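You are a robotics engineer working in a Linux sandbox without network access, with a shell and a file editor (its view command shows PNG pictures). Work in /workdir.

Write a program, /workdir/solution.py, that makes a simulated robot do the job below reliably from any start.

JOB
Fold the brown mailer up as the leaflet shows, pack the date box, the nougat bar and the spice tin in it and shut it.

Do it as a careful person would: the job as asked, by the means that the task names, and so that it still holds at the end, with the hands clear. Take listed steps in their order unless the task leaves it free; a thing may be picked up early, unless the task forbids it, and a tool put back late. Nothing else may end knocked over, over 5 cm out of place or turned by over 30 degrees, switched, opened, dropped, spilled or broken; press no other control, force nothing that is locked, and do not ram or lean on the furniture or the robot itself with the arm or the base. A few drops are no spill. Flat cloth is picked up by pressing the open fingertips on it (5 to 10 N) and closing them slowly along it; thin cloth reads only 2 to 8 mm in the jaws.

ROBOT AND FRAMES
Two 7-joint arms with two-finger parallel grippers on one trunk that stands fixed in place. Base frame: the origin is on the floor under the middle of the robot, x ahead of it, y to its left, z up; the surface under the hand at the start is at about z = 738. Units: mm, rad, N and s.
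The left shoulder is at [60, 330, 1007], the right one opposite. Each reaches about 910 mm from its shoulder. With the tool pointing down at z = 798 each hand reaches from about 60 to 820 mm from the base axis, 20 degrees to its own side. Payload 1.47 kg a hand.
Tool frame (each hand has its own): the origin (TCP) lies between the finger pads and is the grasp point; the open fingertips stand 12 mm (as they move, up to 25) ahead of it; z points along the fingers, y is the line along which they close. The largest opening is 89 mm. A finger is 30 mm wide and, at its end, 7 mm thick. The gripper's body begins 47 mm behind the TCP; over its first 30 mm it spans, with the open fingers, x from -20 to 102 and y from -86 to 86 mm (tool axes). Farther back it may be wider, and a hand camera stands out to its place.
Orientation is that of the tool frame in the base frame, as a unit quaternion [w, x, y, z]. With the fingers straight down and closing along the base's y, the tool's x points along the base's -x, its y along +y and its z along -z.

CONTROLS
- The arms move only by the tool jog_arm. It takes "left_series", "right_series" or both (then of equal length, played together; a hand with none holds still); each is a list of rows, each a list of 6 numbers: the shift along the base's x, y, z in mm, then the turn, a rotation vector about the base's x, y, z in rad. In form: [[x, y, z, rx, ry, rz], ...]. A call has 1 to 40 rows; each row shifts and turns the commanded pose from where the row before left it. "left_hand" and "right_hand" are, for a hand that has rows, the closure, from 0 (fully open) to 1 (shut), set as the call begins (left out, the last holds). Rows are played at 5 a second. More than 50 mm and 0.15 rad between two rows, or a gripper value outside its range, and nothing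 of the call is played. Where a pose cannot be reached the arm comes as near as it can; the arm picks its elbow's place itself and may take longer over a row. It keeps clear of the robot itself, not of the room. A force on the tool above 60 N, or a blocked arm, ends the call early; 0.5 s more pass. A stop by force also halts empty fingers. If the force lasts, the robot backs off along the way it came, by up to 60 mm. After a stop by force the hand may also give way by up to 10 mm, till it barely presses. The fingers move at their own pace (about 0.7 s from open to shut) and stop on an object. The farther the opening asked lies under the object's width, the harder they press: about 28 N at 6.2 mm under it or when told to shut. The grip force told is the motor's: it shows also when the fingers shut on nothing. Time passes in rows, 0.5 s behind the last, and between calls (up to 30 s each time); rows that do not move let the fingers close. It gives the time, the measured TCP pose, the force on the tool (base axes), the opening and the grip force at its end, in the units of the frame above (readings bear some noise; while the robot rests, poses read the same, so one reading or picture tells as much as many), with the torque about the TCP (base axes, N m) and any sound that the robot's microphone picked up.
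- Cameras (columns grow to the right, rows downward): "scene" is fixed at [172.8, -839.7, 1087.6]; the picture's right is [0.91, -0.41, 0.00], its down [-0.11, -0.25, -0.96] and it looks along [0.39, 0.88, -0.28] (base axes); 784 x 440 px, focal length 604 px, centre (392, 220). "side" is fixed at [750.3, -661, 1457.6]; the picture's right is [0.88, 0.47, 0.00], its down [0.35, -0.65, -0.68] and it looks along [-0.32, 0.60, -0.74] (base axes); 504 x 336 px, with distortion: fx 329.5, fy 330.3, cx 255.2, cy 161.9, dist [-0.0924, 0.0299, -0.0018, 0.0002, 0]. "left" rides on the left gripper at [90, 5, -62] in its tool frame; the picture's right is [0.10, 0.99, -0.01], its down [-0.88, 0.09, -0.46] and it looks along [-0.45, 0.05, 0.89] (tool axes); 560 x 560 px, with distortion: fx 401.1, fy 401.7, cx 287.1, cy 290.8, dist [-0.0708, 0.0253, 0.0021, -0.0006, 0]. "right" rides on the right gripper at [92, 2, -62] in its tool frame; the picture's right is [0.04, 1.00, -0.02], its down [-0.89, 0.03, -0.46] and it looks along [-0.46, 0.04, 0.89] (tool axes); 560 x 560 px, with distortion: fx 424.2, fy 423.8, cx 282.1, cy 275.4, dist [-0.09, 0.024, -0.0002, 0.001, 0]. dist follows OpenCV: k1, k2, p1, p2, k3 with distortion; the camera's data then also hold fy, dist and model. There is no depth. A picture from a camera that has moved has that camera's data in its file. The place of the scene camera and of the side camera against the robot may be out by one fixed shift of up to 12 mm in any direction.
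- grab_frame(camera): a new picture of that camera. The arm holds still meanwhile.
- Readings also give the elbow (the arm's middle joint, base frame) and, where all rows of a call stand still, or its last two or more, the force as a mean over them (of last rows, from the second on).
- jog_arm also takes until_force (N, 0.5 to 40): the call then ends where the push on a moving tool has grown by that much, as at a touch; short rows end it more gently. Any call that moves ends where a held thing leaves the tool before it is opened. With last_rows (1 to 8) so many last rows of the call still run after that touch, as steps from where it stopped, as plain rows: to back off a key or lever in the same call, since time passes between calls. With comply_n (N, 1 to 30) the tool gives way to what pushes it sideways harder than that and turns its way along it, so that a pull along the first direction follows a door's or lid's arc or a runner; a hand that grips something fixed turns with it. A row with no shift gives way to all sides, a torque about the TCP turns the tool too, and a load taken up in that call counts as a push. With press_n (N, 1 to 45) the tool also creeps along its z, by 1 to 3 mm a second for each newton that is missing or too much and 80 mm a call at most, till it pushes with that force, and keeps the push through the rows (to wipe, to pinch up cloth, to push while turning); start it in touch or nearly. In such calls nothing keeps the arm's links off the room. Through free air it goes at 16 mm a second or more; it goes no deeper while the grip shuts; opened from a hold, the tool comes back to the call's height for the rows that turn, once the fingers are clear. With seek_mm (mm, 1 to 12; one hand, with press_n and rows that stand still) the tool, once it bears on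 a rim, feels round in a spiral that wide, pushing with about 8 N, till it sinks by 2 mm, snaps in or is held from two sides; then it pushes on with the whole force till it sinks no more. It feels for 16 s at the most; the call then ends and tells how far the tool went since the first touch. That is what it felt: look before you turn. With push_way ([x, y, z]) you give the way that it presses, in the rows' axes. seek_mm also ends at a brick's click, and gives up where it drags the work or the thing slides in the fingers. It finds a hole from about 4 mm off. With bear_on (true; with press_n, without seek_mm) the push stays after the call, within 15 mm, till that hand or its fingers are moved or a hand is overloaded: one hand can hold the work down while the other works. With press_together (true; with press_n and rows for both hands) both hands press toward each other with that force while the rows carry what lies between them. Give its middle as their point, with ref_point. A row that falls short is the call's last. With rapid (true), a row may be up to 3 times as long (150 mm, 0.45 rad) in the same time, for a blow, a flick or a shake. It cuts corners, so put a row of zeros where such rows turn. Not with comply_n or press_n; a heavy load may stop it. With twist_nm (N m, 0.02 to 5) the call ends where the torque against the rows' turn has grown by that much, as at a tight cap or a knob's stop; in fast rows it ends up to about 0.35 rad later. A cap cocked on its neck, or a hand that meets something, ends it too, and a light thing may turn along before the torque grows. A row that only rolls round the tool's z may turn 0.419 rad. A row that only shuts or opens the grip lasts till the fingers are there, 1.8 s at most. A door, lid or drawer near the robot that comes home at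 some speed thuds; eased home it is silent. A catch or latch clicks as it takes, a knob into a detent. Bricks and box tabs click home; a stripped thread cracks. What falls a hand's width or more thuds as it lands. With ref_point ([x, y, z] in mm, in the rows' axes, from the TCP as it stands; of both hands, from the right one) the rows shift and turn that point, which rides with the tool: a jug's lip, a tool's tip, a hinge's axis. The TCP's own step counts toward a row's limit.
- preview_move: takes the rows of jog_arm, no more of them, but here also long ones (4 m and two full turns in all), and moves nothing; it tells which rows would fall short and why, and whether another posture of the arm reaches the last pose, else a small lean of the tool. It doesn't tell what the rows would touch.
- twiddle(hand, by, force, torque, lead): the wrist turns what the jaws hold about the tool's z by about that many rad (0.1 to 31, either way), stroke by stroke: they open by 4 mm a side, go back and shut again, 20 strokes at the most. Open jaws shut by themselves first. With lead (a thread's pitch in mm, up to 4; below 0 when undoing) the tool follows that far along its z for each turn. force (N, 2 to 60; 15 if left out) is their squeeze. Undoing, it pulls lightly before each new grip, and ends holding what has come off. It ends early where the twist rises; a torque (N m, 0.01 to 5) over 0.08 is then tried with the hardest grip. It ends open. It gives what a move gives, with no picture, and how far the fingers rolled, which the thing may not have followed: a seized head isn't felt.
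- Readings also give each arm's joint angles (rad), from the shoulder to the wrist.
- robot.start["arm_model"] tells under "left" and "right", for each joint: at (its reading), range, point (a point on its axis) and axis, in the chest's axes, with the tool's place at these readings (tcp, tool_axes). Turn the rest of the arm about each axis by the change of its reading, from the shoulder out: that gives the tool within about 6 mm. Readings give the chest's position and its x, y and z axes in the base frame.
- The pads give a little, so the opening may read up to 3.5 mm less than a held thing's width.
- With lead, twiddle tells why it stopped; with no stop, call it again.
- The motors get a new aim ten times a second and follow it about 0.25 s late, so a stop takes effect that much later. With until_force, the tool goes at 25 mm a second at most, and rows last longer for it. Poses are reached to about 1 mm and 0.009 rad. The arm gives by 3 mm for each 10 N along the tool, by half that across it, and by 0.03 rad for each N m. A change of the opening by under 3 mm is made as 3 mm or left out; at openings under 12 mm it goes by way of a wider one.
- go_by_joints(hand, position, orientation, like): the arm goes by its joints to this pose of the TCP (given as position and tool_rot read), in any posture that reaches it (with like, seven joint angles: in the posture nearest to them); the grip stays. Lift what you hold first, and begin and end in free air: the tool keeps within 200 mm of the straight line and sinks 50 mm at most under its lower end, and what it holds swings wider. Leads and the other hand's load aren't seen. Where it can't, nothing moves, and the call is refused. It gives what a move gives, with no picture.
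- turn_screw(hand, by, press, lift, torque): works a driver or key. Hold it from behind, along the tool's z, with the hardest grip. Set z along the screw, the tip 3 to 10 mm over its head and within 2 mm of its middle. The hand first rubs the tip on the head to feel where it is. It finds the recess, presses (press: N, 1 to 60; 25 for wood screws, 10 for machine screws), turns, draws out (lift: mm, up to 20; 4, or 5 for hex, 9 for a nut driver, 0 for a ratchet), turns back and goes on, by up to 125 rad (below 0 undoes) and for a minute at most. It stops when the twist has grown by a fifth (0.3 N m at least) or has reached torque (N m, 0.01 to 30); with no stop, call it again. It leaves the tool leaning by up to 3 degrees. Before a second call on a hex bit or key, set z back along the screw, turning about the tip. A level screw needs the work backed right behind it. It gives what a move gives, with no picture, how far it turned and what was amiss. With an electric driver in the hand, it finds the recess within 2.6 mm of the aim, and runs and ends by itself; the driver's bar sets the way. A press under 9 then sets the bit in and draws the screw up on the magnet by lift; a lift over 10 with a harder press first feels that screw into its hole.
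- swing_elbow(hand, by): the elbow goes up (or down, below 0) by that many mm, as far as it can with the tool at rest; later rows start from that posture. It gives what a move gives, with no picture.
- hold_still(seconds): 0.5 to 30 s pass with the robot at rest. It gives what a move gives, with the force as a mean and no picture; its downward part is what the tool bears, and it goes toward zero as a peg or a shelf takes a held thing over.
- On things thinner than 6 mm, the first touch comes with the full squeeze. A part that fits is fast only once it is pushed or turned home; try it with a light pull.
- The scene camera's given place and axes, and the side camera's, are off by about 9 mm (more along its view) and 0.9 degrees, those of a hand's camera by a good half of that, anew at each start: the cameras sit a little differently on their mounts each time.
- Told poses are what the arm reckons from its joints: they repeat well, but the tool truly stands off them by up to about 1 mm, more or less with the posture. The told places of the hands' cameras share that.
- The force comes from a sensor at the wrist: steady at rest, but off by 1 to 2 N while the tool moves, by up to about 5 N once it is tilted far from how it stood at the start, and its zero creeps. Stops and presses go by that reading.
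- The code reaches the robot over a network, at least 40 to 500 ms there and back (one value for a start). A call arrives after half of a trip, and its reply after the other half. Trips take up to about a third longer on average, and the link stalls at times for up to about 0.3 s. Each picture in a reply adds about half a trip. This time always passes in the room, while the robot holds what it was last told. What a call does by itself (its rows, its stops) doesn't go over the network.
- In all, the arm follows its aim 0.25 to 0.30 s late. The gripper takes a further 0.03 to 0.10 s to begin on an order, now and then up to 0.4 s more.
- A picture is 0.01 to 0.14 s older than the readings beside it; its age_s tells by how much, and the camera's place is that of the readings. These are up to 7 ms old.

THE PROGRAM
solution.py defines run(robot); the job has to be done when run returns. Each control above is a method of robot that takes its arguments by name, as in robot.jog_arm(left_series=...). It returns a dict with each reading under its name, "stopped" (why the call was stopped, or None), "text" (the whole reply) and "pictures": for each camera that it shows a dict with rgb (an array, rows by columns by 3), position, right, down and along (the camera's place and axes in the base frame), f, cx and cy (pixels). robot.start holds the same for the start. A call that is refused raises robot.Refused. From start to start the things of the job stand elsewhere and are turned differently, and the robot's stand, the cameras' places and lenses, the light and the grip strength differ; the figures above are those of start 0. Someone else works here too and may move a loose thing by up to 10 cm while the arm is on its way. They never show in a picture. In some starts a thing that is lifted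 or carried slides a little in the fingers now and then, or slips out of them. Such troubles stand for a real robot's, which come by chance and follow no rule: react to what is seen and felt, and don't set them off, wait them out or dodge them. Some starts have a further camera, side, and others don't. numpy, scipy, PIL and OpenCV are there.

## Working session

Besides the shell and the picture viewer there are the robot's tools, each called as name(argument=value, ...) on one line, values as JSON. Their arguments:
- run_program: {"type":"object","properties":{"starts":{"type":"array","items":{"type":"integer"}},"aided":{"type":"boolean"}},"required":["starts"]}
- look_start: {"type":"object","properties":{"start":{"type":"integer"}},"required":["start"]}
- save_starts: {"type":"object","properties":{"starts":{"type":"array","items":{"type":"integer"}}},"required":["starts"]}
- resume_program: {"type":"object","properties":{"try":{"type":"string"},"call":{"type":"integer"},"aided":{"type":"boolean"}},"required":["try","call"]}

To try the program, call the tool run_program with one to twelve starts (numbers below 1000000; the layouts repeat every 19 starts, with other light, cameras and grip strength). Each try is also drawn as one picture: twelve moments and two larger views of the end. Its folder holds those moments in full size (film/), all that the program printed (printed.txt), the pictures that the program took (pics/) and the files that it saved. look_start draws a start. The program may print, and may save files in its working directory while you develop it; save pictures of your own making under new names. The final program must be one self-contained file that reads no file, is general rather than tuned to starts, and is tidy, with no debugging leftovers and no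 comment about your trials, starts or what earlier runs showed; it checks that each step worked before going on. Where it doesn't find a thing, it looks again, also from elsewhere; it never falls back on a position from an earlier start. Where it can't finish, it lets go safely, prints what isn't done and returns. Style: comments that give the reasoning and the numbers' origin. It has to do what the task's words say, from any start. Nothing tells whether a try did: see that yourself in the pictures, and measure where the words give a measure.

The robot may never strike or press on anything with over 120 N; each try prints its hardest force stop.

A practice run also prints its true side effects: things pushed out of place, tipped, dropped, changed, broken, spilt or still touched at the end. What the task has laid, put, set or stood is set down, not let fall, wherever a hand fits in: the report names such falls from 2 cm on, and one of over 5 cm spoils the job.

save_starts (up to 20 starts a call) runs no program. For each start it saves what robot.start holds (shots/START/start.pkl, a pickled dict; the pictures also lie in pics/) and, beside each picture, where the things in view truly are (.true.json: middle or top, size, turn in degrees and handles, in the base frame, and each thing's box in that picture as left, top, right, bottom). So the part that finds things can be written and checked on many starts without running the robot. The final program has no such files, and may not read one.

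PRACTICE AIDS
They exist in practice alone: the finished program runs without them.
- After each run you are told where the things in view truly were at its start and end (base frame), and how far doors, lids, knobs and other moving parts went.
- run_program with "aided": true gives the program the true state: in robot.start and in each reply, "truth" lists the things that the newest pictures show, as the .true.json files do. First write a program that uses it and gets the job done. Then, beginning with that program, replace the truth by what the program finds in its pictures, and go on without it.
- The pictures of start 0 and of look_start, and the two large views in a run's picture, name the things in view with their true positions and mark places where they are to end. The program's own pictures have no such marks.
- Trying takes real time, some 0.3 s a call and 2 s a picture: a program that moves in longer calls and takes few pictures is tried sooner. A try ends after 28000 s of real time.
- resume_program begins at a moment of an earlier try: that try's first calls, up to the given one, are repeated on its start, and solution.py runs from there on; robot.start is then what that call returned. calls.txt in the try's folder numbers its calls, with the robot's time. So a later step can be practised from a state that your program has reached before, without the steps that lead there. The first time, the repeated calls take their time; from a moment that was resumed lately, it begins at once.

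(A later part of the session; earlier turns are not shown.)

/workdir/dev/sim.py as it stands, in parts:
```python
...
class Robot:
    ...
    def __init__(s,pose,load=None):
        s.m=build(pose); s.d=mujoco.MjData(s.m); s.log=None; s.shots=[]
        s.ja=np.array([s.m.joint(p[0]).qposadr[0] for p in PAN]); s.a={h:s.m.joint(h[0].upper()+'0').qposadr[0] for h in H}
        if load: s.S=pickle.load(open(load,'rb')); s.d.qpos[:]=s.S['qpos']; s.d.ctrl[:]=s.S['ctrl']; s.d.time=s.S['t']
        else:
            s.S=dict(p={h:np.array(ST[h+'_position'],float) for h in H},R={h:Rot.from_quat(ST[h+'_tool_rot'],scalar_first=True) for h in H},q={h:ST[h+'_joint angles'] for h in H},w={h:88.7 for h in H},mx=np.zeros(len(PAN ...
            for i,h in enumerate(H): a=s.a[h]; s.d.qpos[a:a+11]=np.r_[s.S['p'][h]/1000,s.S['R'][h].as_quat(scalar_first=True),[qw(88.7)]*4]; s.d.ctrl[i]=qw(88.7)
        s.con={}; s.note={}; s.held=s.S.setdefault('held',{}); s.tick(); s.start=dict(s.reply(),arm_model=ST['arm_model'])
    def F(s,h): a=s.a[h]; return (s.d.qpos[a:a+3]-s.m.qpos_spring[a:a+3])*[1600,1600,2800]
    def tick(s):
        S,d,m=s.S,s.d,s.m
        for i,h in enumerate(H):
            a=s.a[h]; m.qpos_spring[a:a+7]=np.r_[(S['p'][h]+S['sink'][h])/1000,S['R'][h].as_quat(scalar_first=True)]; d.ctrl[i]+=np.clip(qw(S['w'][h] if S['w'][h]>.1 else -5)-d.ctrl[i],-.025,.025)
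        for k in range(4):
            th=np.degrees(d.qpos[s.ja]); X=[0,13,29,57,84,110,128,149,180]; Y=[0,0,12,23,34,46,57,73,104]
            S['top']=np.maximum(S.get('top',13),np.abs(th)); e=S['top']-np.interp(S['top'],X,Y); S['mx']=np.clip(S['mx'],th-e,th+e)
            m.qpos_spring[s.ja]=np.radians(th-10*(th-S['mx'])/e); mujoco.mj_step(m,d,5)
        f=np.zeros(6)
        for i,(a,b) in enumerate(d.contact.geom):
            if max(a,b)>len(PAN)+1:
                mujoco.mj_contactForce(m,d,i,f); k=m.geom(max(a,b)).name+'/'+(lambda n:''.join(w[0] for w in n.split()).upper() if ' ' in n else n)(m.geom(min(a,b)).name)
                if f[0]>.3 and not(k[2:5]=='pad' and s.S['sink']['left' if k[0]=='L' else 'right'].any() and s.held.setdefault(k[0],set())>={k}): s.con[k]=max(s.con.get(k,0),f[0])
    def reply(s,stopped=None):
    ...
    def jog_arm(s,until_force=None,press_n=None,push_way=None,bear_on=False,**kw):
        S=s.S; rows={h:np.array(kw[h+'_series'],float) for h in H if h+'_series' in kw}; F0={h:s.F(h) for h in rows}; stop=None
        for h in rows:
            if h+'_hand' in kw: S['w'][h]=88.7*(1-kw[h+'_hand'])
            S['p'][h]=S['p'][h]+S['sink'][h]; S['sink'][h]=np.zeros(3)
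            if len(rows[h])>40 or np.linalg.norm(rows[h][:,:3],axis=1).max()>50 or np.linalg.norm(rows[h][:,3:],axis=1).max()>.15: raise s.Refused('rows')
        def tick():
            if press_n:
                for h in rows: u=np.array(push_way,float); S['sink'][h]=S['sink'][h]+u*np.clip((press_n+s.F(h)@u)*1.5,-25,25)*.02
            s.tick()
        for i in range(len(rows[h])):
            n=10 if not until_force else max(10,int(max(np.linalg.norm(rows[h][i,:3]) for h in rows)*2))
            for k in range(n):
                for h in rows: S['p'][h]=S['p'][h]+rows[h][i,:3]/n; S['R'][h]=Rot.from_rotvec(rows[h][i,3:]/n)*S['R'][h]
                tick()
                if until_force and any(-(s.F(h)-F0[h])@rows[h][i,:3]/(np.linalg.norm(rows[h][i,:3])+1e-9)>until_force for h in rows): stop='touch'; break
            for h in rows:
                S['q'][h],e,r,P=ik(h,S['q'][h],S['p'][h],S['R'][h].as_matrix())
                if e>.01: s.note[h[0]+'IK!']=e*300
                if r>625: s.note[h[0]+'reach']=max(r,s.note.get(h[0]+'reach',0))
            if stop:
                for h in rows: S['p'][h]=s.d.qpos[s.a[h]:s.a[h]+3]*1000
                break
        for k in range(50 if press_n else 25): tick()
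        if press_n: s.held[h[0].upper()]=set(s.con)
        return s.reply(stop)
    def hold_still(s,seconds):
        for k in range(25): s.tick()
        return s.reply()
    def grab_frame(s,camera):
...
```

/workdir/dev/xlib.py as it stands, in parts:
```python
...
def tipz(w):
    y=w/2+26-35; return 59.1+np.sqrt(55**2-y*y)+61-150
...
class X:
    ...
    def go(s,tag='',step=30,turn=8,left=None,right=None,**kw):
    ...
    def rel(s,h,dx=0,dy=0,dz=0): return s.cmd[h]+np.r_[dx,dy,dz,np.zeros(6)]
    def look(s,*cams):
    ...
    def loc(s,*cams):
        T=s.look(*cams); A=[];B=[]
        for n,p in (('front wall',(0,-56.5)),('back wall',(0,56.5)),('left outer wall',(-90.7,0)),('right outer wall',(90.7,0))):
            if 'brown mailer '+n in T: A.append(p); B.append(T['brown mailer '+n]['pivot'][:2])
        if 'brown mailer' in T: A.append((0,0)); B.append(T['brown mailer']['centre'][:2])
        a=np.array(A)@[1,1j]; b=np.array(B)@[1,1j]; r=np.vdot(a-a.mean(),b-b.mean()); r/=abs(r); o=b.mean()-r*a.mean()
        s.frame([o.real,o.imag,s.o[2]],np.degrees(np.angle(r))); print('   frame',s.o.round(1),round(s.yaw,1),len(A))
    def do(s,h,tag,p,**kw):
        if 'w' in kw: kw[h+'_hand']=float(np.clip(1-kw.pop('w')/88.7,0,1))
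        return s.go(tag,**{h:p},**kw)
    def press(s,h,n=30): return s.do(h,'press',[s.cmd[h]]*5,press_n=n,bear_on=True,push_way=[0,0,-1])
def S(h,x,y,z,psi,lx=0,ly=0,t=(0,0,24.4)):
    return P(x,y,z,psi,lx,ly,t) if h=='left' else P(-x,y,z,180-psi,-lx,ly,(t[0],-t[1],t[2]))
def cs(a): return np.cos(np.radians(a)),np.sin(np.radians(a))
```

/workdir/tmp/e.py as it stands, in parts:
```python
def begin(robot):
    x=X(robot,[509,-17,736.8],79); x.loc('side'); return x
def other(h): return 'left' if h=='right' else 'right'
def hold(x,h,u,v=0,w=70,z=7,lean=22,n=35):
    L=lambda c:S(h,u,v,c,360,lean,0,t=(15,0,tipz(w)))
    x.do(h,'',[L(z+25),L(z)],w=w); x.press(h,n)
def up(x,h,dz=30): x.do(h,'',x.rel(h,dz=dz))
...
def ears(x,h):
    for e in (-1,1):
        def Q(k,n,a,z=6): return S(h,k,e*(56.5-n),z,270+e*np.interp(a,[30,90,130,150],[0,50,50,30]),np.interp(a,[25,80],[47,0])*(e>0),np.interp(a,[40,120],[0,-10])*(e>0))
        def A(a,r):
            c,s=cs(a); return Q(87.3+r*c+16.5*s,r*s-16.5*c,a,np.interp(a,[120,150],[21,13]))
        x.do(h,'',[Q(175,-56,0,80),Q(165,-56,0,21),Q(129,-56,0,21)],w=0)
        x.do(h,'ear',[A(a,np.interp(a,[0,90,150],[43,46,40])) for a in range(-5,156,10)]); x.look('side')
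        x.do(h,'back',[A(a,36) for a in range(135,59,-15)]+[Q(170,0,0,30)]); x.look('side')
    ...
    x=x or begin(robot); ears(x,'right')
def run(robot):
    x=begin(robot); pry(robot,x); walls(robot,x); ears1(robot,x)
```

```bash
cd /workdir
python - <<'EOF'
s=open('dev/sim.py').read()
s=s.replace("        for k in range(25): s.tick()\n","        th=np.degrees(s.d.qpos[s.ja]); s.S['mx']+=.16*(th-s.S['mx'])*min(1,seconds/10)*(np.abs(th-s.S['mx'])>25)\n        for k in range(25): s.tick()\n")
open('dev/sim.py','w').write(s)
s=open('tmp/e.py').read()
s=s.replace("range(-5,156,10)]); x.look('side')","range(-5,156,10)]); x.r=x.robot.hold_still(seconds=8)")
s=s[:s.index('def run(')]+'''
def T(h,k,z,l=0,w=0,y=-8): return S(h,k,y,z,270,l,0,t=(0,6.5,24.4))
def raise_flap(x,h):
    x.do(h,'',[T(h,222,30),T(h,222,6)],w=0)
    x.do(h,'push',[T(h,221,-1.2),T(h,207,-1.2)],step=3)
    A=lambda a:T(h,90.7+np.interp(a,[0,45,90],[116.5,113,107])*cs(a)[0],np.interp(a,[0,45,90],[116.5,113,107])*cs(a)[1]-1.2,np.interp(a,[5,40],[0,25]))
    for a in (20,50,95): x.do(h,'pry%d'%a,[A(b) for b in range({20:5,50:25,95:55}[a],a+1,5)])
    x.look('side')
    x.do(h,'',[A(80),A(65),A(50),A(35),T(h,230,70,20),T(h,220,130,10)]); x.look('side')
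def earhold(x,h):
    E=lambda z,w:S(h,88,0,z,360,0,0,t=(0,0,tipz(w)))
    x.do(h,'',[S(h,170,-20,130,360),E(130,60)-[0,25,0,0,0,0,0,0,0],E(80,60)],w=60)
    x.do(h,'catch',E(57,60),step=4); x.do(h,'narrow',[E(57,24),E(54,24)],w=24,step=2); x.press(h,20); x.look('side')
def roll(x,h):
    A=lambda a:T(h,90.7+104*cs(a)[0],104*cs(a)[1],np.interp(a,[70,95],[35,30]))
    B=lambda a:T(h,88+np.interp(a,[100,170],[45,38])*cs(a)[0],61+np.interp(a,[100,170],[45,38])*cs(a)[1],np.interp(a,[100,160],[30,0]))
    x.do(h,'',[T(h,235,110,20),T(h,230,40,35)],w=0)
    x.do(h,'sweep',[A(a) for a in range(20,91,10)]+[B(a) for a in range(100,176,15)]); x.look('side')
    G=lambda xi,z,w:S(h,xi+w/2,-8,z,270,t=(0,0,tipz(w)))
    x.do(h,'open',G(60,63,38),w=38,step=6)
    x.do(h,'down',G(60,22,38),step=5); x.look('side')
    for xi,w in ((68,26),(76,17),(83,8.5)): x.do(h,'shut',[G(xi,20,w)]*2,w=w)
    x.look('side')
def side2(robot,x=None):
    x=x or begin(robot); up(x,'left')
    x.go('',left=S('left',220,0,60,270),right=S('right',200,0,60,360,22)); hold(x,'right',185,0,70); ears(x,'left'); raise_flap(x,'left')
def roll1(robot,x=None):
    x=x or begin(robot); earhold(x,'left'); up(x,'right'); raise_flap(x,'right'); roll(x,'right')
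def roll2(robot,x=None):
    x=x or begin(robot); up(x,'left'); x.do('left','',[S('left',170,-20,130,360),T('left',200,130,10)]); roll(x,'left')
def run(robot):
    x=begin(robot); side2(robot,x); roll1(robot,x)
'''
open('tmp/e.py','w').write(s)
EOF
dev/ls pry walls ears1 --save s2 | tail -2; dev/ls side2 --load s2 --save s3; dev/ls roll1 --load s3 --save s4 --view 250,20
```

```text
   angles BW=74 FW=74 LBE=97 LFE=98 [([504.0, -15.0, 738.0], 77, 0)]

   angles BW=74 FW=74 LBE=97 LFE=98 [([504.0, -15.0, 738.0], 77, 0)]
   frame [504.3 -15.3 736.8] 77.2 5
 t91 L[167.5 -0.9 17.2]w80.0  L+pad/RIW:8 L-pad/RIW:8
press t97 R[-184.9 0.1 2.5]F[0.4 0.2 34.9]w71.1  R+pad/LIW:9 R-pad/LIW:9
ear t105 L[58.8 -24.0 13.3]F[1.2 1.0 0.9]  L+pad/RFE:2 L+fing/RFE:2 L-pad/RFE:2
back t108 L[170.0 -56.5 30.0]  L-pad/RFE:1 L+pad/RFE:1
   angles BW=74 FW=74 LBE=97 LFE=98 RFE=98 [([504.0, -16.0, 738.0], 78, 0)]
ear t117 L[58.5 24.1 13.2]F[0.8 -0.8 0.5]  L+pad/RBE:2 L+fing/RBE:2
back t122 L[170.0 56.5 30.0]  L+pad/RBE:1
   angles BW=74 FW=74 LBE=97 LFE=98 RBE=96 RFE=98 [([504.0, -16.0, 738.0], 77, 0)]
push t126 L[210.5 -8.0 -0.2]F[5.5 0.0 3.0]  L-pad/table:5 L+pad/table:5 L+pad/RIW:4
pry20 t127 L[202.5 -8.2 38.6]F[6.0 -0.2 1.4]  L+pad/RIW:6
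pry50 t129 L[162.9 -8.0 84.9]  L+pad/RIW:5
pry95 t131 L[81.4 -8.0 105.4]
   angles BW=74 FW=74 LBE=97 LFE=98 RBE=96 RFE=98 RWT=6 [([504.0, -16.0, 738.0], 77, 0)]
   angles BW=74 FW=74 LBE=97 LFE=98 RBE=96 RFE=98 RWT=6 [([504.0, -16.0, 738.0], 77, 0)]

   angles BW=74 FW=74 LBE=97 LFE=98 RBE=96 RFE=98 RWT=6 [([504.0, -16.0, 738.0], 77, 0)]
   frame [504.2 -16.  736.8] 77.4 5
catch t139 L[88.0 -0.0 59.9]F[0.0 -0.1 8.1]w60.1  L-pad/RBE:5 L+pad/RFE:4
narrow t141 L[88.0 -0.0 54.0]w24.0  L+pad/RFE:4 L-pad/RBE:4
press t143 L[87.2 -0.0 53.1]F[-1.1 -0.0 20.0]w22.8  L-pad/RBE:12 L+pad/RFE:12
   angles BW=79 FW=79 LBE=97 LFE=98 RBE=97 RFE=99 RWT=6 [([504.0, -16.0, 738.0], 77, 0)]
 t144 R[-168.2 0.7 20.2]w70.0  R+pad/LIW:8 R-pad/LIW:8
push t150 R[-210.0 -8.0 -0.1]F[-4.7 0.0 3.0]  R-pad/table:7 R-pad/LIW:4
pry20 t151 R[-199.9 -8.0 38.0]F[-1.8 -0.0 -0.3]  R-pad/LIW:4
pry50 t153 R[-162.9 -8.0 84.9]  R-pad/LIW:2
pry95 t155 R[-81.4 -8.0 105.4]
   angles BW=82 FW=82 LBE=97 LFE=98 RBE=109 RFE=111 RWT=6 [([506.0, -7.0, 738.0], 78, 0)]
   angles BW=82 FW=82 LBE=97 LFE=98 RBE=110 RFE=111 RWT=6 [([506.0, -7.0, 738.0], 78, 0)]
sweep t162 R[-50.1 -8.0 64.3]
   angles BW=82 FW=82 LBE=97 LFE=98 RBE=110 RFE=112 RWT=6 [([506.0, -6.0, 738.0], 78, 0)]
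open t164 R[-79.0 -8.0 63.0]w38.0
down t166 R[-79.0 -8.0 22.0]w38.0
   angles BW=82 FW=82 LBE=97 LFE=98 RBE=110 RFE=112 RWT=6 [([506.0, -6.0, 738.0], 78, 0)]
shut t167 R[-81.0 -8.0 20.0]w26.0
shut t168 R[-84.4 -8.0 20.0]F[0.1 0.0 -0.0]w17.0
shut t169 R[-87.0 -8.0 20.0]F[0.4 0.0 -0.1]w8.5  R-pad/LFE:0
   angles BW=82 FW=82 LBE=82 LFE=79 RBE=110 RFE=112 RWT=6 [([506.0, -6.0, 738.0], 78, 0)]
```

```bash
cd /workdir && python - <<'EOF'
s=open('tmp/e.py').read()
s=s[:s.index('def T(h')]+'''
def G(h,c,z,w,y=0,l=0,ly=0): return S(h,c,y,z,270,l,ly,t=(0,0,tipz(w)))
def earclose(x,h):
    E=lambda z,w:S(h,87.3,0,z,360,0,0,t=(0,0,tipz(w)))
    x.do(h,'',[S(h,170,-20,90,360),E(80,56)],w=56)
    x.do(h,'catch',E(58,56),step=6)
    for w,z in ((44,54),(32,50.5),(22,47),(12,44)): x.do(h,'draw',[E(z,w)],w=w)
    x.look('side')
def pinch(x,h):
    x.do(h,'',[G(h,170,90,40,-15),G(h,87.3,80,40,-8,0,-4),G(h,87.3,5,40,0,0,-4)],w=40)
    x.do(h,'pinch',[G(h,87.3,5,3,0,0,-4)]*2,w=0)
def roll(x,h):
    o=other(h); g=x.cmd[o].copy(); gt=g.copy(); sg=1 if o=='left' else -1; gt[4]+=7*sg; gt[0]+=sg*(g[2])*.122; gt[2]+=1
    T=lambda k,z,ps,l,t:S(h,k,-8,z,ps,l,0,t=(15*t,6.5*(1-t),24.4))
    A=lambda a:T(90.7+104*cs(a)[0],104*cs(a)[1],np.interp(a,[50,90],[180,270]),np.interp(a,[50,90],[55,30]),np.interp(a,[50,90],[1,0]))
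    B=lambda a:T(88+np.interp(a,[100,170],[45,38])*cs(a)[0],61+np.interp(a,[100,170],[45,38])*cs(a)[1],270,np.interp(a,[100,160],[30,0]),0)
    x.do(h,'',[T(200,110,270,20,1),T(230,60,180,55,1),T(228,29,180,55,1)],w=0)
    x.do(o,'tilt',gt); x.look('side')
    x.do(h,'under',A(16))
    x.go('raise',**{h:A(30),o:g})
    if g[2]<10: x.press(o,15)
    x.do(h,'sweep',[A(a) for a in range(40,91,10)]+[B(a) for a in range(100,176,15)]); x.look('side')
    x.do(h,'open',G(h,79,63,38,-8),w=38,step=6)
    x.do(h,'down',G(h,79,22,38,-8),step=5); x.look('side')
    for xi,w in ((68,26),(76,17),(83,8.5)): x.do(h,'shut',[G(h,xi+w/2,20,w,-8)]*2,w=w)
    x.look('side')
def side2(robot,x=None):
    x=x or begin(robot); up(x,'left')
    x.go('',left=S('left',220,0,60,270),right=S('right',200,0,60,360,22)); hold(x,'right',185,0,70); ears(x,'left')
def roll1(robot,x=None):
    x=x or begin(robot); earclose(x,'left'); up(x,'right'); pinch(x,'right'); up(x,'left',40); x.look('side'); roll(x,'left')
def roll2(robot,x=None):
    x=x or begin(robot); x.do('right','',x.rel('right',dz=3),w=20); up(x,'right',80); roll(x,'right')
def run(robot):
    x=begin(robot); side2(robot,x); roll1(robot,x)
'''
s=s.replace("gt[4]+=7*sg; gt[0]+=sg*(g[2])*.122","gt[4]+=9*sg; gt[0]+=sg*(g[2])*.156")
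open('tmp/e.py','w').write(s)
EOF
dev/ls side2 --load s2 --save s3 | tail -2; dev/ls roll1 roll2 --load s3 --save s4 --view 260,15
```

```text
   angles BW=74 FW=74 LBE=97 LFE=98 RBE=96 RFE=98 [([504.0, -16.0, 738.0], 77, 0)]

   angles BW=74 FW=74 LBE=97 LFE=98 RBE=96 RFE=98 [([504.0, -16.0, 738.0], 77, 0)]
   frame [504.2 -15.9 736.8] 77.4 5
catch t128 L[87.3 -0.0 59.4]F[0.0 -0.1 4.0]w56.0  L+pad/RFE:2 L-pad/RBE:3
draw t129 L[87.3 -0.1 56.7]F[0.0 -0.2 7.7]w43.9  L+pad/RFE:4 L-pad/RBE:4
draw t129 L[87.3 -0.1 53.5]F[0.0 -0.2 8.5]w31.8  L+pad/RFE:4 L-pad/RBE:5 L-knuckle/lid:1 L-knuckle/RLW:1
draw t130 L[87.3 -0.2 50.6]F[0.0 -0.4 10.0]w21.6  L+pad/RFE:5 L-knuckle/lid:1 L-knuckle/RLW:1 L-pad/RBE:6
draw t131 L[87.3 -0.2 47.3]F[0.0 -0.4 9.3]w11.5  L-knuckle/lid:1 L-knuckle/RLW:1 L-pad/RBE:6 L+pad/RFE:4
   angles BW=89 FW=89 LBE=97 LFE=98 L=-3 RBE=96 RFE=98 [([504.0, -16.0, 738.0], 77, 0)]
 t132 R[-168.3 0.7 20.2]w70.0  L+pad/RFE:5 L-pad/RBE:6 R+pad/LIW:7 R-pad/LIW:7
 t136 R[-87.3 -0.0 5.0]w40.0  L+pad/RFE:5 L-pad/RBE:5 L-knuckle/lid:0
pinch t137 R[-87.2 0.0 5.0]F[0.1 0.0 -0.1]w2.9  L+pad/RFE:5 L-knuckle/lid:1 L-pad/RBE:6 R+pad/LFE:7 R-pad/LFE:4 L-knuckle/RLW:0 R+pad/LBE:7 R-pad/LBE:4
 t138 L[87.3 0.0 84.0]w12.0  L+pad/RFE:3 R+pad/LFE:8 R-pad/LFE:6 L-knuckle/lid:1 L-knuckle/RLW:0 L-pad/RBE:3 R+pad/LBE:7 R-pad/LBE:6
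   angles BW=89 FW=89 LBE=90 LFE=90 L=-2 RBE=96 RFE=98 [([504.0, -16.0, 738.0], 77, 0)]
 t145 L[228.0 -8.0 29.0]  R+pad/LFE:8 R-pad/LFE:6 R+pad/LBE:8 R-pad/LBE:7
tilt t146 R[-88.2 -0.1 6.2]F[0.0 -0.1 0.6]w2.9  R+pad/LFE:8 R-pad/LFE:6 R+pad/LBE:8 R-pad/LBE:8
   angles BW=89 FW=89 LBE=90 LFE=90 LOW=8 L=-2 RBE=96 RFE=98 [([505.0, -17.0, 753.0], 77, 9)]
under t147 L[190.7 -8.0 28.7]  R+pad/LFE:8 R-pad/LFE:6 R+pad/LBE:8 R-pad/LBE:8
raise t148 L[181.1 -7.9 51.7]F[0.6 0.1 -0.9] R[-87.5 -0.1 5.1]F[-0.6 -0.1 0.3]w2.9  R+pad/LFE:8 R-pad/LFE:6 R+pad/LBE:8 R-pad/LBE:6 L+pad/RIW:1
press t150 R[-87.5 -0.1 4.9]F[-0.5 -0.2 14.9]w2.9  R+pad/LFE:7 R-pad/LFE:4 R+pad/LBE:8 R-pad/LBE:5 L+pad/RIW:1 L-pad/RIW:0
sweep t155 L[49.9 -7.9 65.3]F[-0.3 0.2 2.8]  L+pad/RIW:3 L-pad/RIW:0 L+fing/RIW:1
   angles BW=90 FW=90 LBE=90 LFE=90 RBE=96 RFE=98 RIW=12 ROW=89 RWT=74 [([504.0, -16.0, 738.0], 77, 0)]
open t156 L[78.8 -7.9 63.8]F[-0.3 0.2 2.3]w38.1  L+pad/RIW:2
down t159 L[79.6 -7.6 59.3]F[-0.3 0.7 104.3]w39.9  L+pad/RIW:15 L-pad/RWT:37
   angles BW=90 FW=90 LBE=90 LFE=90 RBE=94 RFE=96 RIW=16 ROW=77 RWT=90 [([504.0, -16.0, 738.0], 77, 0)]
shut t159 L[80.6 -7.4 58.9]F[-1.5 0.9 108.9]w38.5  L-pad/RWT:40 L+pad/RIW:18
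shut t160 L[82.0 -7.3 59.1]F[-4.6 1.1 109.4]w37.0  L-pad/RWT:38 L+pad/RIW:22 L-pad/RIW:25
shut t161 L[83.2 -7.2 59.6]F[-6.7 1.3 110.8]w35.9  L-pad/RWT:32 L+pad/RIW:22 L-pad/RIW:26
   angles BW=90 FW=90 LBE=90 LFE=90 RBE=88 RFE=91 RIW=17 ROW=73 RWT=90 [([504.0, -15.0, 738.0], 77, 0)]
   angles BW=90 FW=90 LBE=90 LFE=90 RBE=88 RFE=91 RIW=17 ROW=73 RWT=90 [([504.0, -15.0, 738.0], 77, 0)]
   frame [503.9 -15.2 736.8] 77.3 5
 t162 R[-85.9 -0.6 4.7]F[3.3 0.3 5.5]w19.7  R+pad/LFE:4 R-pad/LFE:5 R+pad/LBE:5 R-pad/LBE:5 L-pad/RWT:11 L+pad/RIW:12 L-pad/RIW:11 R+pad/base:2 R-pad/base:2 R+pad/LOW:10
 t163 R[-88.0 -0.7 82.7]w20.0  L-pad/RWT:11 L+pad/RIW:14 L-pad/RIW:11
 t168 R[-228.0 -8.0 29.0]  L-pad/RWT:11 L+pad/RIW:13 L-pad/RIW:11
tilt t169 L[101.4 -7.8 59.7]F[9.6 0.6 106.8]w21.2  L-pad/RWT:19 L+pad/RIW:31 L-pad/RIW:14
   angles BW=90 FW=90 LBE=90 LFE=90 L=-2 RBE=88 RFE=89 RIW=17 ROW=73 RWT=90 [([505.0, -13.0, 755.0], 77, 11)]
under t170 R[-190.7 -8.0 28.7]  L-pad/RWT:12 L+pad/RIW:32 L-pad/RIW:12
raise t171 L[90.6 -7.9 60.6]F[6.5 0.5 112.4]w13.4 R[-181.2 -8.0 51.6]F[-0.7 -0.0 -1.0]  L-pad/RWT:16 L+pad/RIW:36 L-pad/RIW:14 R+pad/LIW:1
sweep t176 R[-49.9 -8.0 65.3]F[0.4 -0.0 2.9]  L-pad/RWT:16 L+pad/RIW:29 L-pad/RIW:15 R+pad/LIW:1 R-pad/LIW:3 R-fing/LIW:1
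   angles BW=90 FW=90 LBE=90 LFE=90 LIW=12 LOW=89 LWT=74 L=-2 RBE=89 RFE=89 RIW=11 ROW=75 RWT=93 [([504.0, -16.0, 738.0], 77, 0)]
open t177 R[-78.7 -8.0 63.8]F[0.4 0.0 2.3]w38.1  L-pad/RWT:17 L+pad/RIW:25 L-pad/RIW:15 R-pad/LIW:2
down t180 R[-78.4 7.3 59.6]F[2.1 24.4 105.2]w39.6  L-pad/RWT:53 L+pad/RIW:51 L-pad/RIW:37 R-pad/LIW:28 R+pad/LIW:32 R+pad/LWT:45
   angles BW=89 FW=91 LBE=88 LFE=89 LIW=14 LOW=76 LWT=91 RBE=88 RFE=89 RIW=10 ROW=76 RWT=94 [([489.0, -14.0, 738.0], 77, 0)]
shut t181 R[-79.4 7.3 59.2]F[3.5 24.4 109.8]w35.4  L-pad/RWT:37 L+pad/RIW:48 L-pad/RIW:29 R+pad/LWT:41 R+pad/LIW:31 R-pad/LIW:19
shut t182 R[-82.3 6.9 59.7]F[4.1 23.7 111.0]w28.4  L-pad/RWT:36 L+pad/RIW:49 L-pad/RIW:28 R+pad/LWT:39 R+pad/LIW:28 R-pad/LIW:22
shut t182 R[-85.5 7.4 60.2]F[3.1 24.5 112.4]w20.0  L-pad/RWT:36 L+pad/RIW:51 L-pad/RIW:28 R+pad/LWT:40 R+pad/LIW:28 R-pad/LIW:30
   angles BW=88 FW=91 LBE=88 LFE=89 LIW=13 LOW=75 LWT=93 RBE=88 RFE=89 RIW=10 ROW=75 RWT=94 [([488.0, -14.0, 738.0], 76, 0)]
```

```bash
cd /workdir && python - <<'EOF'
s=open('tmp/e.py').read()
a=s.index("    x.do(h,'open'"); b=s.index("def side2")
s=s[:a]+'''    x.do(h,'open',G(h,84,63,60,-8),w=60,step=15)
    x.do(h,'down',G(h,83,42,60,-8),step=5,until_force=15); x.look('side')
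    for xi,w,z in ((53,41,40),(60,34,27),(68,26,22),(76,17,20),(83,8.5,20)): x.do(h,'shut',G(h,xi+w/2,z,w,-8),w=w,step=8)
    x.look('side')
'''+s[b:]
open('tmp/e.py','w').write(s)
s=open('dev/sim.py').read()
s=s.replace("if f[0]>.3 and not(k[2:5]=='pad' and s.S['sink']['left' if k[0]=='L' else 'right'].any() and s.held.setdefault(k[0],set())>={k})","if f[0]>.3 and not(k[2:5]=='pad' and k[0] not in s.act and k in s.last)")
s=s.replace("s.held=s.S.setdefault('held',{});","s.act='';s.last=set();s.now=set();").replace("        if press_n: s.held[h[0].upper()]=set(s.con)\n","")
s=s.replace("                if f[0]>.3 and not","                s.now.add(k)\n                if f[0]>.3 and not").replace("; stop=None\n","; stop=None; s.act=[h[0].upper() for h in rows]; s.last=s.now; s.now=set()\n")
open('dev/sim.py','w').write(s)
EOF
dev/ls roll1 roll2 --load s3 --save s4 --view 260,15 | tail -n +19
```

```text
sweep t155 L[49.9 -7.9 65.3]F[-0.3 0.2 2.8]  L+pad/RIW:3 L-pad/RIW:0 L+fing/RIW:1
   angles BW=90 FW=90 LBE=90 LFE=90 RBE=96 RFE=98 RIW=12 ROW=89 RWT=74 [([504.0, -16.0, 738.0], 77, 0)]
open t156 L[84.2 -7.8 63.7]F[0.4 0.3 2.1]w60.0  L+pad/RIW:2
down t157 L[82.9 -7.9 43.2]F[-0.1 0.1 3.3]w60.1  L+pad/RIW:3
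   angles BW=90 FW=90 LBE=90 LFE=90 RBE=94 RFE=96 RIW=30 ROW=89 RWT=91 [([504.0, -16.0, 738.0], 77, 0)]
shut t158 L[73.5 -7.9 40.9]F[0.1 0.1 2.5]w41.1  L+pad/RIW:3 L-pad/ROW:1
shut t159 L[76.2 -8.0 27.9]F[-1.2 0.1 2.5]w34.2  L+pad/RIW:3 L-pad/ROW:5
shut t160 L[79.8 -8.0 22.8]F[-1.8 0.1 2.3]w26.2  L-pad/ROW:3 L+pad/RIW:3
shut t161 L[83.8 -7.9 20.8]F[-1.1 0.2 2.1]w17.3  L-pad/ROW:4 L+pad/RIW:4
shut t161 L[87.2 -7.8 20.0]F[-0.0 0.2 0.0]w9.6  L-pad/ROW:10 L+pad/RIW:9
   angles BW=90 FW=90 LBE=90 LFE=90 RBE=90 RFE=90 RIW=93 ROW=90 RWT=87 [([504.0, -16.0, 738.0], 77, 0)]
   angles BW=90 FW=90 LBE=90 LFE=90 RBE=90 RFE=90 RIW=93 ROW=90 RWT=87 [([504.0, -16.0, 738.0], 77, 0)]
   frame [504.  -16.2 736.8] 77.3 5
 t162 R[-88.7 -0.4 4.7]F[-2.8 -0.0 5.5]w19.7  R+pad/LFE:6 R-pad/LFE:3 R+pad/LBE:5 R-pad/LBE:4 R+pad/LOW:5 R+pad/base:1 R-pad/base:9
tilt t169 L[90.9 -8.0 21.3]F[-0.0 -0.0 -0.6]w9.8  L-pad/ROW:5 L+pad/RIW:5
   angles BW=86 FW=86 LBE=90 LFE=90 RBE=89 RFE=89 RIW=97 ROW=90 RWT=83 [([504.0, -15.0, 753.0], 77, 8)]
under t170 R[-190.7 -8.0 28.7]
raise t171 L[87.6 -8.0 20.7]F[0.2 -0.0 0.5]w9.8 R[-180.9 -8.0 51.6]F[-0.2 0.0 -1.1]  L-pad/ROW:5 L+pad/RIW:4 R-pad/LIW:1
sweep t176 R[-50.0 -7.9 65.3]F[0.2 0.2 2.9]  R-pad/LIW:3 R-fing/LIW:1
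   angles BW=86 FW=86 LBE=90 LFE=90 LIW=12 LOW=90 LWT=74 RBE=90 RFE=90 RIW=99 ROW=90 RWT=81 [([505.0, -16.0, 739.0], 78, 0)]
open t177 R[-84.2 -7.9 63.7]F[-0.4 0.1 2.0]w60.0  R-pad/LIW:2
down t179 R[-82.9 -8.0 43.2]F[0.1 0.0 3.3]w60.1  R-pad/LIW:3
   angles BW=86 FW=86 LBE=90 LFE=90 LIW=34 LOW=90 LWT=87 RBE=90 RFE=90 RIW=97 ROW=90 RWT=83 [([505.0, -16.0, 739.0], 78, 0)]
shut t179 R[-73.6 -8.0 40.9]F[-0.2 0.1 2.5]w41.2  R-pad/LIW:4 R+pad/LOW:1
shut t180 R[-76.6 -8.0 28.0]F[0.5 0.0 2.7]w34.2  R+pad/LOW:5 R-pad/LIW:3
shut t181 R[-80.4 -8.0 23.0]F[0.8 0.1 2.8]w26.3  R+pad/LOW:4 R-pad/LIW:3
shut t182 R[-84.1 -7.9 21.0]F[0.6 0.1 2.9]w17.4  R+pad/LOW:3 R-pad/LIW:2
shut t182 R[-87.2 -7.9 20.4]F[-0.1 0.1 1.0]w9.8  R+pad/LOW:5 R-pad/LIW:7
   angles BW=86 FW=86 LBE=90 LFE=90 LIW=95 LOW=90 LWT=85 RBE=89 RFE=89 RIW=97 ROW=90 RWT=83 [([505.0, -16.0, 739.0], 77, 0)]
```

```bash
cd /workdir && python - <<'EOF'
s=open('tmp/e.py').read()
s=s.replace("side2(robot,x); roll1(robot,x)\n","""side2(robot,x); roll1(robot,x); roll2(robot,x)
    x.go('rel',left=[x.cmd['left']]*2,right=[x.cmd['right']]*2,left_hand=.7,right_hand=.7)
    x.go('',left=[x.rel('left',dz=60),S('left',130,-120,170,240)],right=[x.rel('right',dz=60),S('right',130,-120,170,240)]); x.look('side','scene','left','right')
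""").replace("x=X(robot,[509,-17,736.8],79); x.loc('side')","x=X(robot,[509,-17,736.8],79); x.loc('side','scene')")
open('tmp/e.py','w').write(s)
EOF
cat dev/xlib.py tmp/e.py > solution.py
```

```text
(no output)
```

resume_program(try="020_start3", call=46, aided=true)

```text
start 3: the program ran to its end; ended at 291 s after 72 calls; force stops 0; side effects: none; picture: runs/021_start3/film.png
truly, at the start (base frame, mm): brown mailer middle [509.0, -17.0, 738.0], turned 79.0 degrees; date box middle [660.0, -304.0, 746.0], turned -171.0 degrees; brown mailer inside top [505.0, -17.0, 740.0], turned 79.0 degrees; nougat bar middle [598.0, 266.0, 745.0], turned 155.0 degrees; spice tin middle [515.0, -311.0, 746.0], turned -100.0 degrees; brown mailer right back ear middle [449.0, 109.0, 738.0], turned to 0.0 degrees (shut 90.0, open 0.0); brown mailer left inner wall middle [473.0, -198.0, 738.0], turned to 0.0 degrees (shut 90.0, open 0.0); brown mailer right outer wall middle [533.0, 100.0, 738.0], turned to -0.0 degrees (shut 90.0, open 0.0); brown mailer left wall top middle [479.0, -167.0, 738.0], turned to 0.0 degrees (shut 90.0, open 0.0); brown mailer right lid wing middle [362.0, 115.0, 738.0], turned to 0.0 degrees (shut 90.0, open 0.0); brown mailer right wall top middle [539.0, 132.0, 738.0], turned to 0.0 degrees (shut 90.0, open 0.0); brown mailer back wall middle [425.0, 0.0, 738.0], turned to -0.0 degrees (shut 90.0, open 0.0); brown mailer right inner wall middle [545.0, 163.0, 738.0], turned to 0.0 degrees (shut 90.0, open 0.0); brown mailer left outer wall middle [485.0, -135.0, 738.0], turned to -0.0 degrees (shut 90.0, open 0.0); brown mailer lid middle [343.0, 16.0, 738.0], turned to -0.0 degrees (shut 90.0, open 0.0);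 brown mailer left back ear middle [404.0, -111.0, 738.0], turned to 0.0 degrees (shut 90.0, open 0.0)
truly, at the end (base frame, mm): brown mailer middle [510.0, -16.0, 738.0], turned 78.0 degrees; date box middle [660.0, -304.0, 746.0], turned -171.0 degrees; brown mailer inside top [506.0, -15.0, 740.0], turned 78.0 degrees; nougat bar middle [598.0, 266.0, 745.0], turned 155.0 degrees; spice tin middle [515.0, -311.0, 746.0], turned -100.0 degrees; brown mailer right wall top middle [528.0, 70.0, 798.0], turned to 69.6 degrees (shut 90.0, open 0.0); brown mailer right front ear middle [563.0, 62.0, 769.0], turned to 89.7 degrees (shut 90.0, open 0.0); brown mailer left front ear middle [525.0, -113.0, 769.0], turned to 79.9 degrees (shut 90.0, open 0.0); brown mailer right lid wing middle [471.0, 96.0, 852.0], turned to 0.1 degrees (shut 90.0, open 0.0); brown mailer left lid wing middle [427.0, -101.0, 852.0], turned to 0.0 degrees (shut 90.0, open 0.0); brown mailer right inner wall middle [527.0, 66.0, 770.0], turned to 108.3 degrees (shut 90.0, open 0.0); brown mailer right outer wall middle [529.0, 73.0, 768.0], turned to 89.8 degrees (shut 90.0, open 0.0); brown mailer front wall middle [569.0, -28.0, 767.0], turned to 82.4 degrees (shut 90.0, open 0.0); brown mailer tuck flap middle [445.0, -1.0, 931.0], turned to 1.0 degrees (shut 90.0, open 0.0); brown mailer left outer wall middle [484.0, -133.0, 739.0], turned to 0.0 degrees (shut 90.0, open 0.0); brown mailer left wall top middle [477.0, -164.0, 739.0], turned to 0.8 degrees (shut 90.0, open 0.0)
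truly, parts that move: brown mailer right back ear turns from 90 (shut) to 0 (open) degrees: 0 at the start, 0 to 152.7 on the way, 89.5 at the end; brown mailer left inner wall turns from 90 (shut) to 0 (open) degrees: 0 at the start, 0 to 0.5 on the way, 0.5 at the end; brown mailer right outer wall turns from 90 (shut) to 0 (open) degrees: -0 at the start, -1.5 to 90.1 on the way, 89.8 at the end; brown mailer left wall top turns from 90 (shut) to 0 (open) degrees: 0 at the start, -0.3 to 0.8 on the way, 0.8 at the end; brown mailer right lid wing turns from 90 (shut) to 0 (open) degrees: 0 at the start, 0 to 0.1 on the way, 0.1 at the end; brown mailer right wall top turns from 90 (shut) to 0 (open) degrees: 0 at the start, -0.4 to 98.9 on the way, 69.6 at the end; brown mailer back wall turns from 90 (shut) to 0 (open) degrees: -0 at the start, -0 to 128.6 on the way, 82.5 at the end; brown mailer right inner wall turns from 90 (shut) to 0 (open) degrees: 0 at the start, 0 to 108.4 on the way, 108.3 at the end
```

```bash
cd /workdir && dev/lg
```

```text
17:02
runs/021_start3
   angles LBE=80 LFE=80 LOW=1 [([510.0, -18.0, 739.0], 78.0, 0)]
   frame [509.7 -17.7 736.8] 78.2 3
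press t150 R[-183.6 -0.3 -0.8]F[-3.4 6.8 32.3]w78.5 
ear t159 L[56.9 -24.2 12.4]F[0.4 0.7 0.8] 
back t171 L[169.1 -56.3 29.4]F[0.2 -0.3 -0.2] 
   angles LBE=80 LFE=80 RFE=90 [([510.0, -18.0, 739.0], 78.0, 0)]
ear t182 L[57.3 25.0 12.9]F[1.1 -0.3 0.9] 
back t195 L[169.4 55.8 30.2]F[-0.1 -0.2 0.4] 
   angles LBE=80 LFE=80 RBE=90 RFE=90 [([510.0, -18.0, 739.0], 78.0, 0)]
catch t203 L[86.7 -0.4 59.1]F[0.3 -0.5 2.0]w55.7 
draw t204 L[86.8 -0.3 56.1]F[0.5 0.2 5.0]w43.5 
draw t206 L[86.4 -0.8 53.0]F[0.9 -0.1 5.1]w32.5 
draw t207 L[86.2 -0.7 49.7]F[0.7 0.1 5.3]w22.0 
draw t209 L[86.2 -0.0 46.5]F[0.5 0.2 6.0]w11.2 
   angles BW=89 LBE=80 LFE=80 RBE=91 RFE=91 [([510.0, -18.0, 739.0], 78.0, 0)]
pinch t219 R[-87.7 0.2 5.3]F[0.2 -0.5 -0.1]w3.2 
   angles BW=88 FW=86 LBE=90 LFE=90 L=-1 RBE=90 RFE=90 [([510.0, -18.0, 739.0], 78.0, 0)]
tilt t229 R[-88.6 0.4 6.6]F[0.0 -0.5 0.6]w2.9 
   angles BW=88 FW=86 LBE=90 LFE=90 LOW=8 LWT=1 L=-1 [([509.0, -19.0, 753.0], 78.0, 8)]
under t231 L[191.3 -7.3 29.5]F[0.4 -0.2 0.7] 
raise t233 L[180.2 -7.8 50.9]F[0.4 0.1 -1.1] R[-87.5 -0.6 6.0]F[-0.2 -1.0 0.1]w2.9 
press t234 R[-85.7 -0.4 4.2]F[-3.3 2.4 15.0]w3.2 
sweep t240 L[49.4 -8.7 65.0]F[0.0 0.0 2.2] 
   angles LBE=91 LFE=92 LWT=1 L=-1 RBE=90 RFE=90 RIW=11 ROW=88 RWT=77 [([511.0, -17.0, 738.0], 78.0, 0)]
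open t242 L[83.0 -7.4 63.8]F[-0.1 1.7 2.1]w60.0 
down t244 L[82.0 -8.0 42.7]F[0.2 2.1 3.7]w60.4 
   angles LBE=91 LFE=92 LWT=1 RBE=90 RFE=90 RIW=37 ROW=85 RWT=85 [([511.0, -17.0, 738.0], 78.0, 0)]
shut t246 L[73.2 -8.2 39.9]F[0.3 0.1 1.8]w41.6 
shut t247 L[75.6 -8.1 27.3]F[-1.5 0.2 1.4]w34.8 R[-85.6 -0.7 3.9]F[-2.3 2.5 14.2]w3.2 : the held thing left the tool
shut t249 L[76.9 -8.0 26.7]F[-2.2 -0.3 0.9]w35.1 
shut t250 L[81.1 -8.3 23.1]F[-1.3 -0.2 3.1]w26.4 
shut t252 L[82.1 -8.5 22.3]F[-3.7 1.5 5.1]w22.4 
shut t253 L[82.3 -8.5 22.6]F[-6.4 -0.9 3.8]w22.0 
   angles FW=88 LBE=91 LFE=92 LWT=1 RBE=90 RFE=89 RIW=65 ROW=89 RWT=96 [([511.0, -17.0, 738.0], 78.0, 0)]
tilt t264 L[91.1 -8.9 23.3]F[-0.9 -1.2 2.7]w14.8 
   angles BW=84 FW=84 LWT=1 L=-1 RBE=89 RFE=89 RIW=98 ROW=89 RWT=74 [([512.0, -12.0, 739.0], 78.0, 0)]
under t266 R[-190.6 -7.9 28.6]F[-0.1 -0.1 0.2] 
raise t267 L[89.7 -9.0 22.4]F[2.5 0.8 6.0]w14.8 R[-181.0 -8.3 51.6]F[0.0 -0.2 0.3] 
sweep t273 R[-50.5 -7.9 63.8]F[-0.4 -0.2 -0.1] 
   angles FW=82 LBE=80 LFE=80 L=-1 RBE=90 RFE=90 RIW=104 ROW=90 RWT=70 [([512.0, -15.0, 738.0], 79.0, 0)]
open t275 R[-84.3 -8.2 62.7]F[-0.1 -0.1 0.0]w60.0 
down t277 R[-83.8 -8.0 41.7]F[-0.3 -0.2 0.2]w60.0 
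   angles FW=82 LBE=80 LFE=80 LWT=1 RBE=90 RFE=90 RIW=107 ROW=90 RWT=70 [([511.0, -15.0, 738.0], 79.0, 0)]
shut t279 R[-74.4 -7.6 39.9]F[-0.2 -0.4 0.0]w41.2 
shut t280 R[-77.7 -8.2 26.6]F[-0.0 -0.4 0.0]w34.0 
shut t281 R[-81.6 -8.5 22.6]F[-0.6 -2.0 2.0]w26.4 
shut t282 R[-84.2 -8.5 20.2]F[-0.7 -2.8 1.9]w17.7 
shut t284 R[-87.2 -8.8 20.1]F[-0.4 -2.7 1.6]w9.1 
   angles LBE=83 LFE=85 LWT=1 RBE=90 RFE=90 RIW=108 ROW=90 RWT=70 [([510.0, -16.0, 738.0], 78.0, 0)]
rel t287 L[88.8 -8.1 21.1]F[0.3 -0.3 0.6]w26.4 R[-87.3 -8.2 19.6]F[-0.2 -0.2 0.1]w27.2 
   angles FW=82 LFE=80 LWT=1 RBE=90 RFE=90 RIW=108 ROW=90 RWT=70 TF=1 [([510.0, -16.0, 738.0], 78.0, 0)]
```

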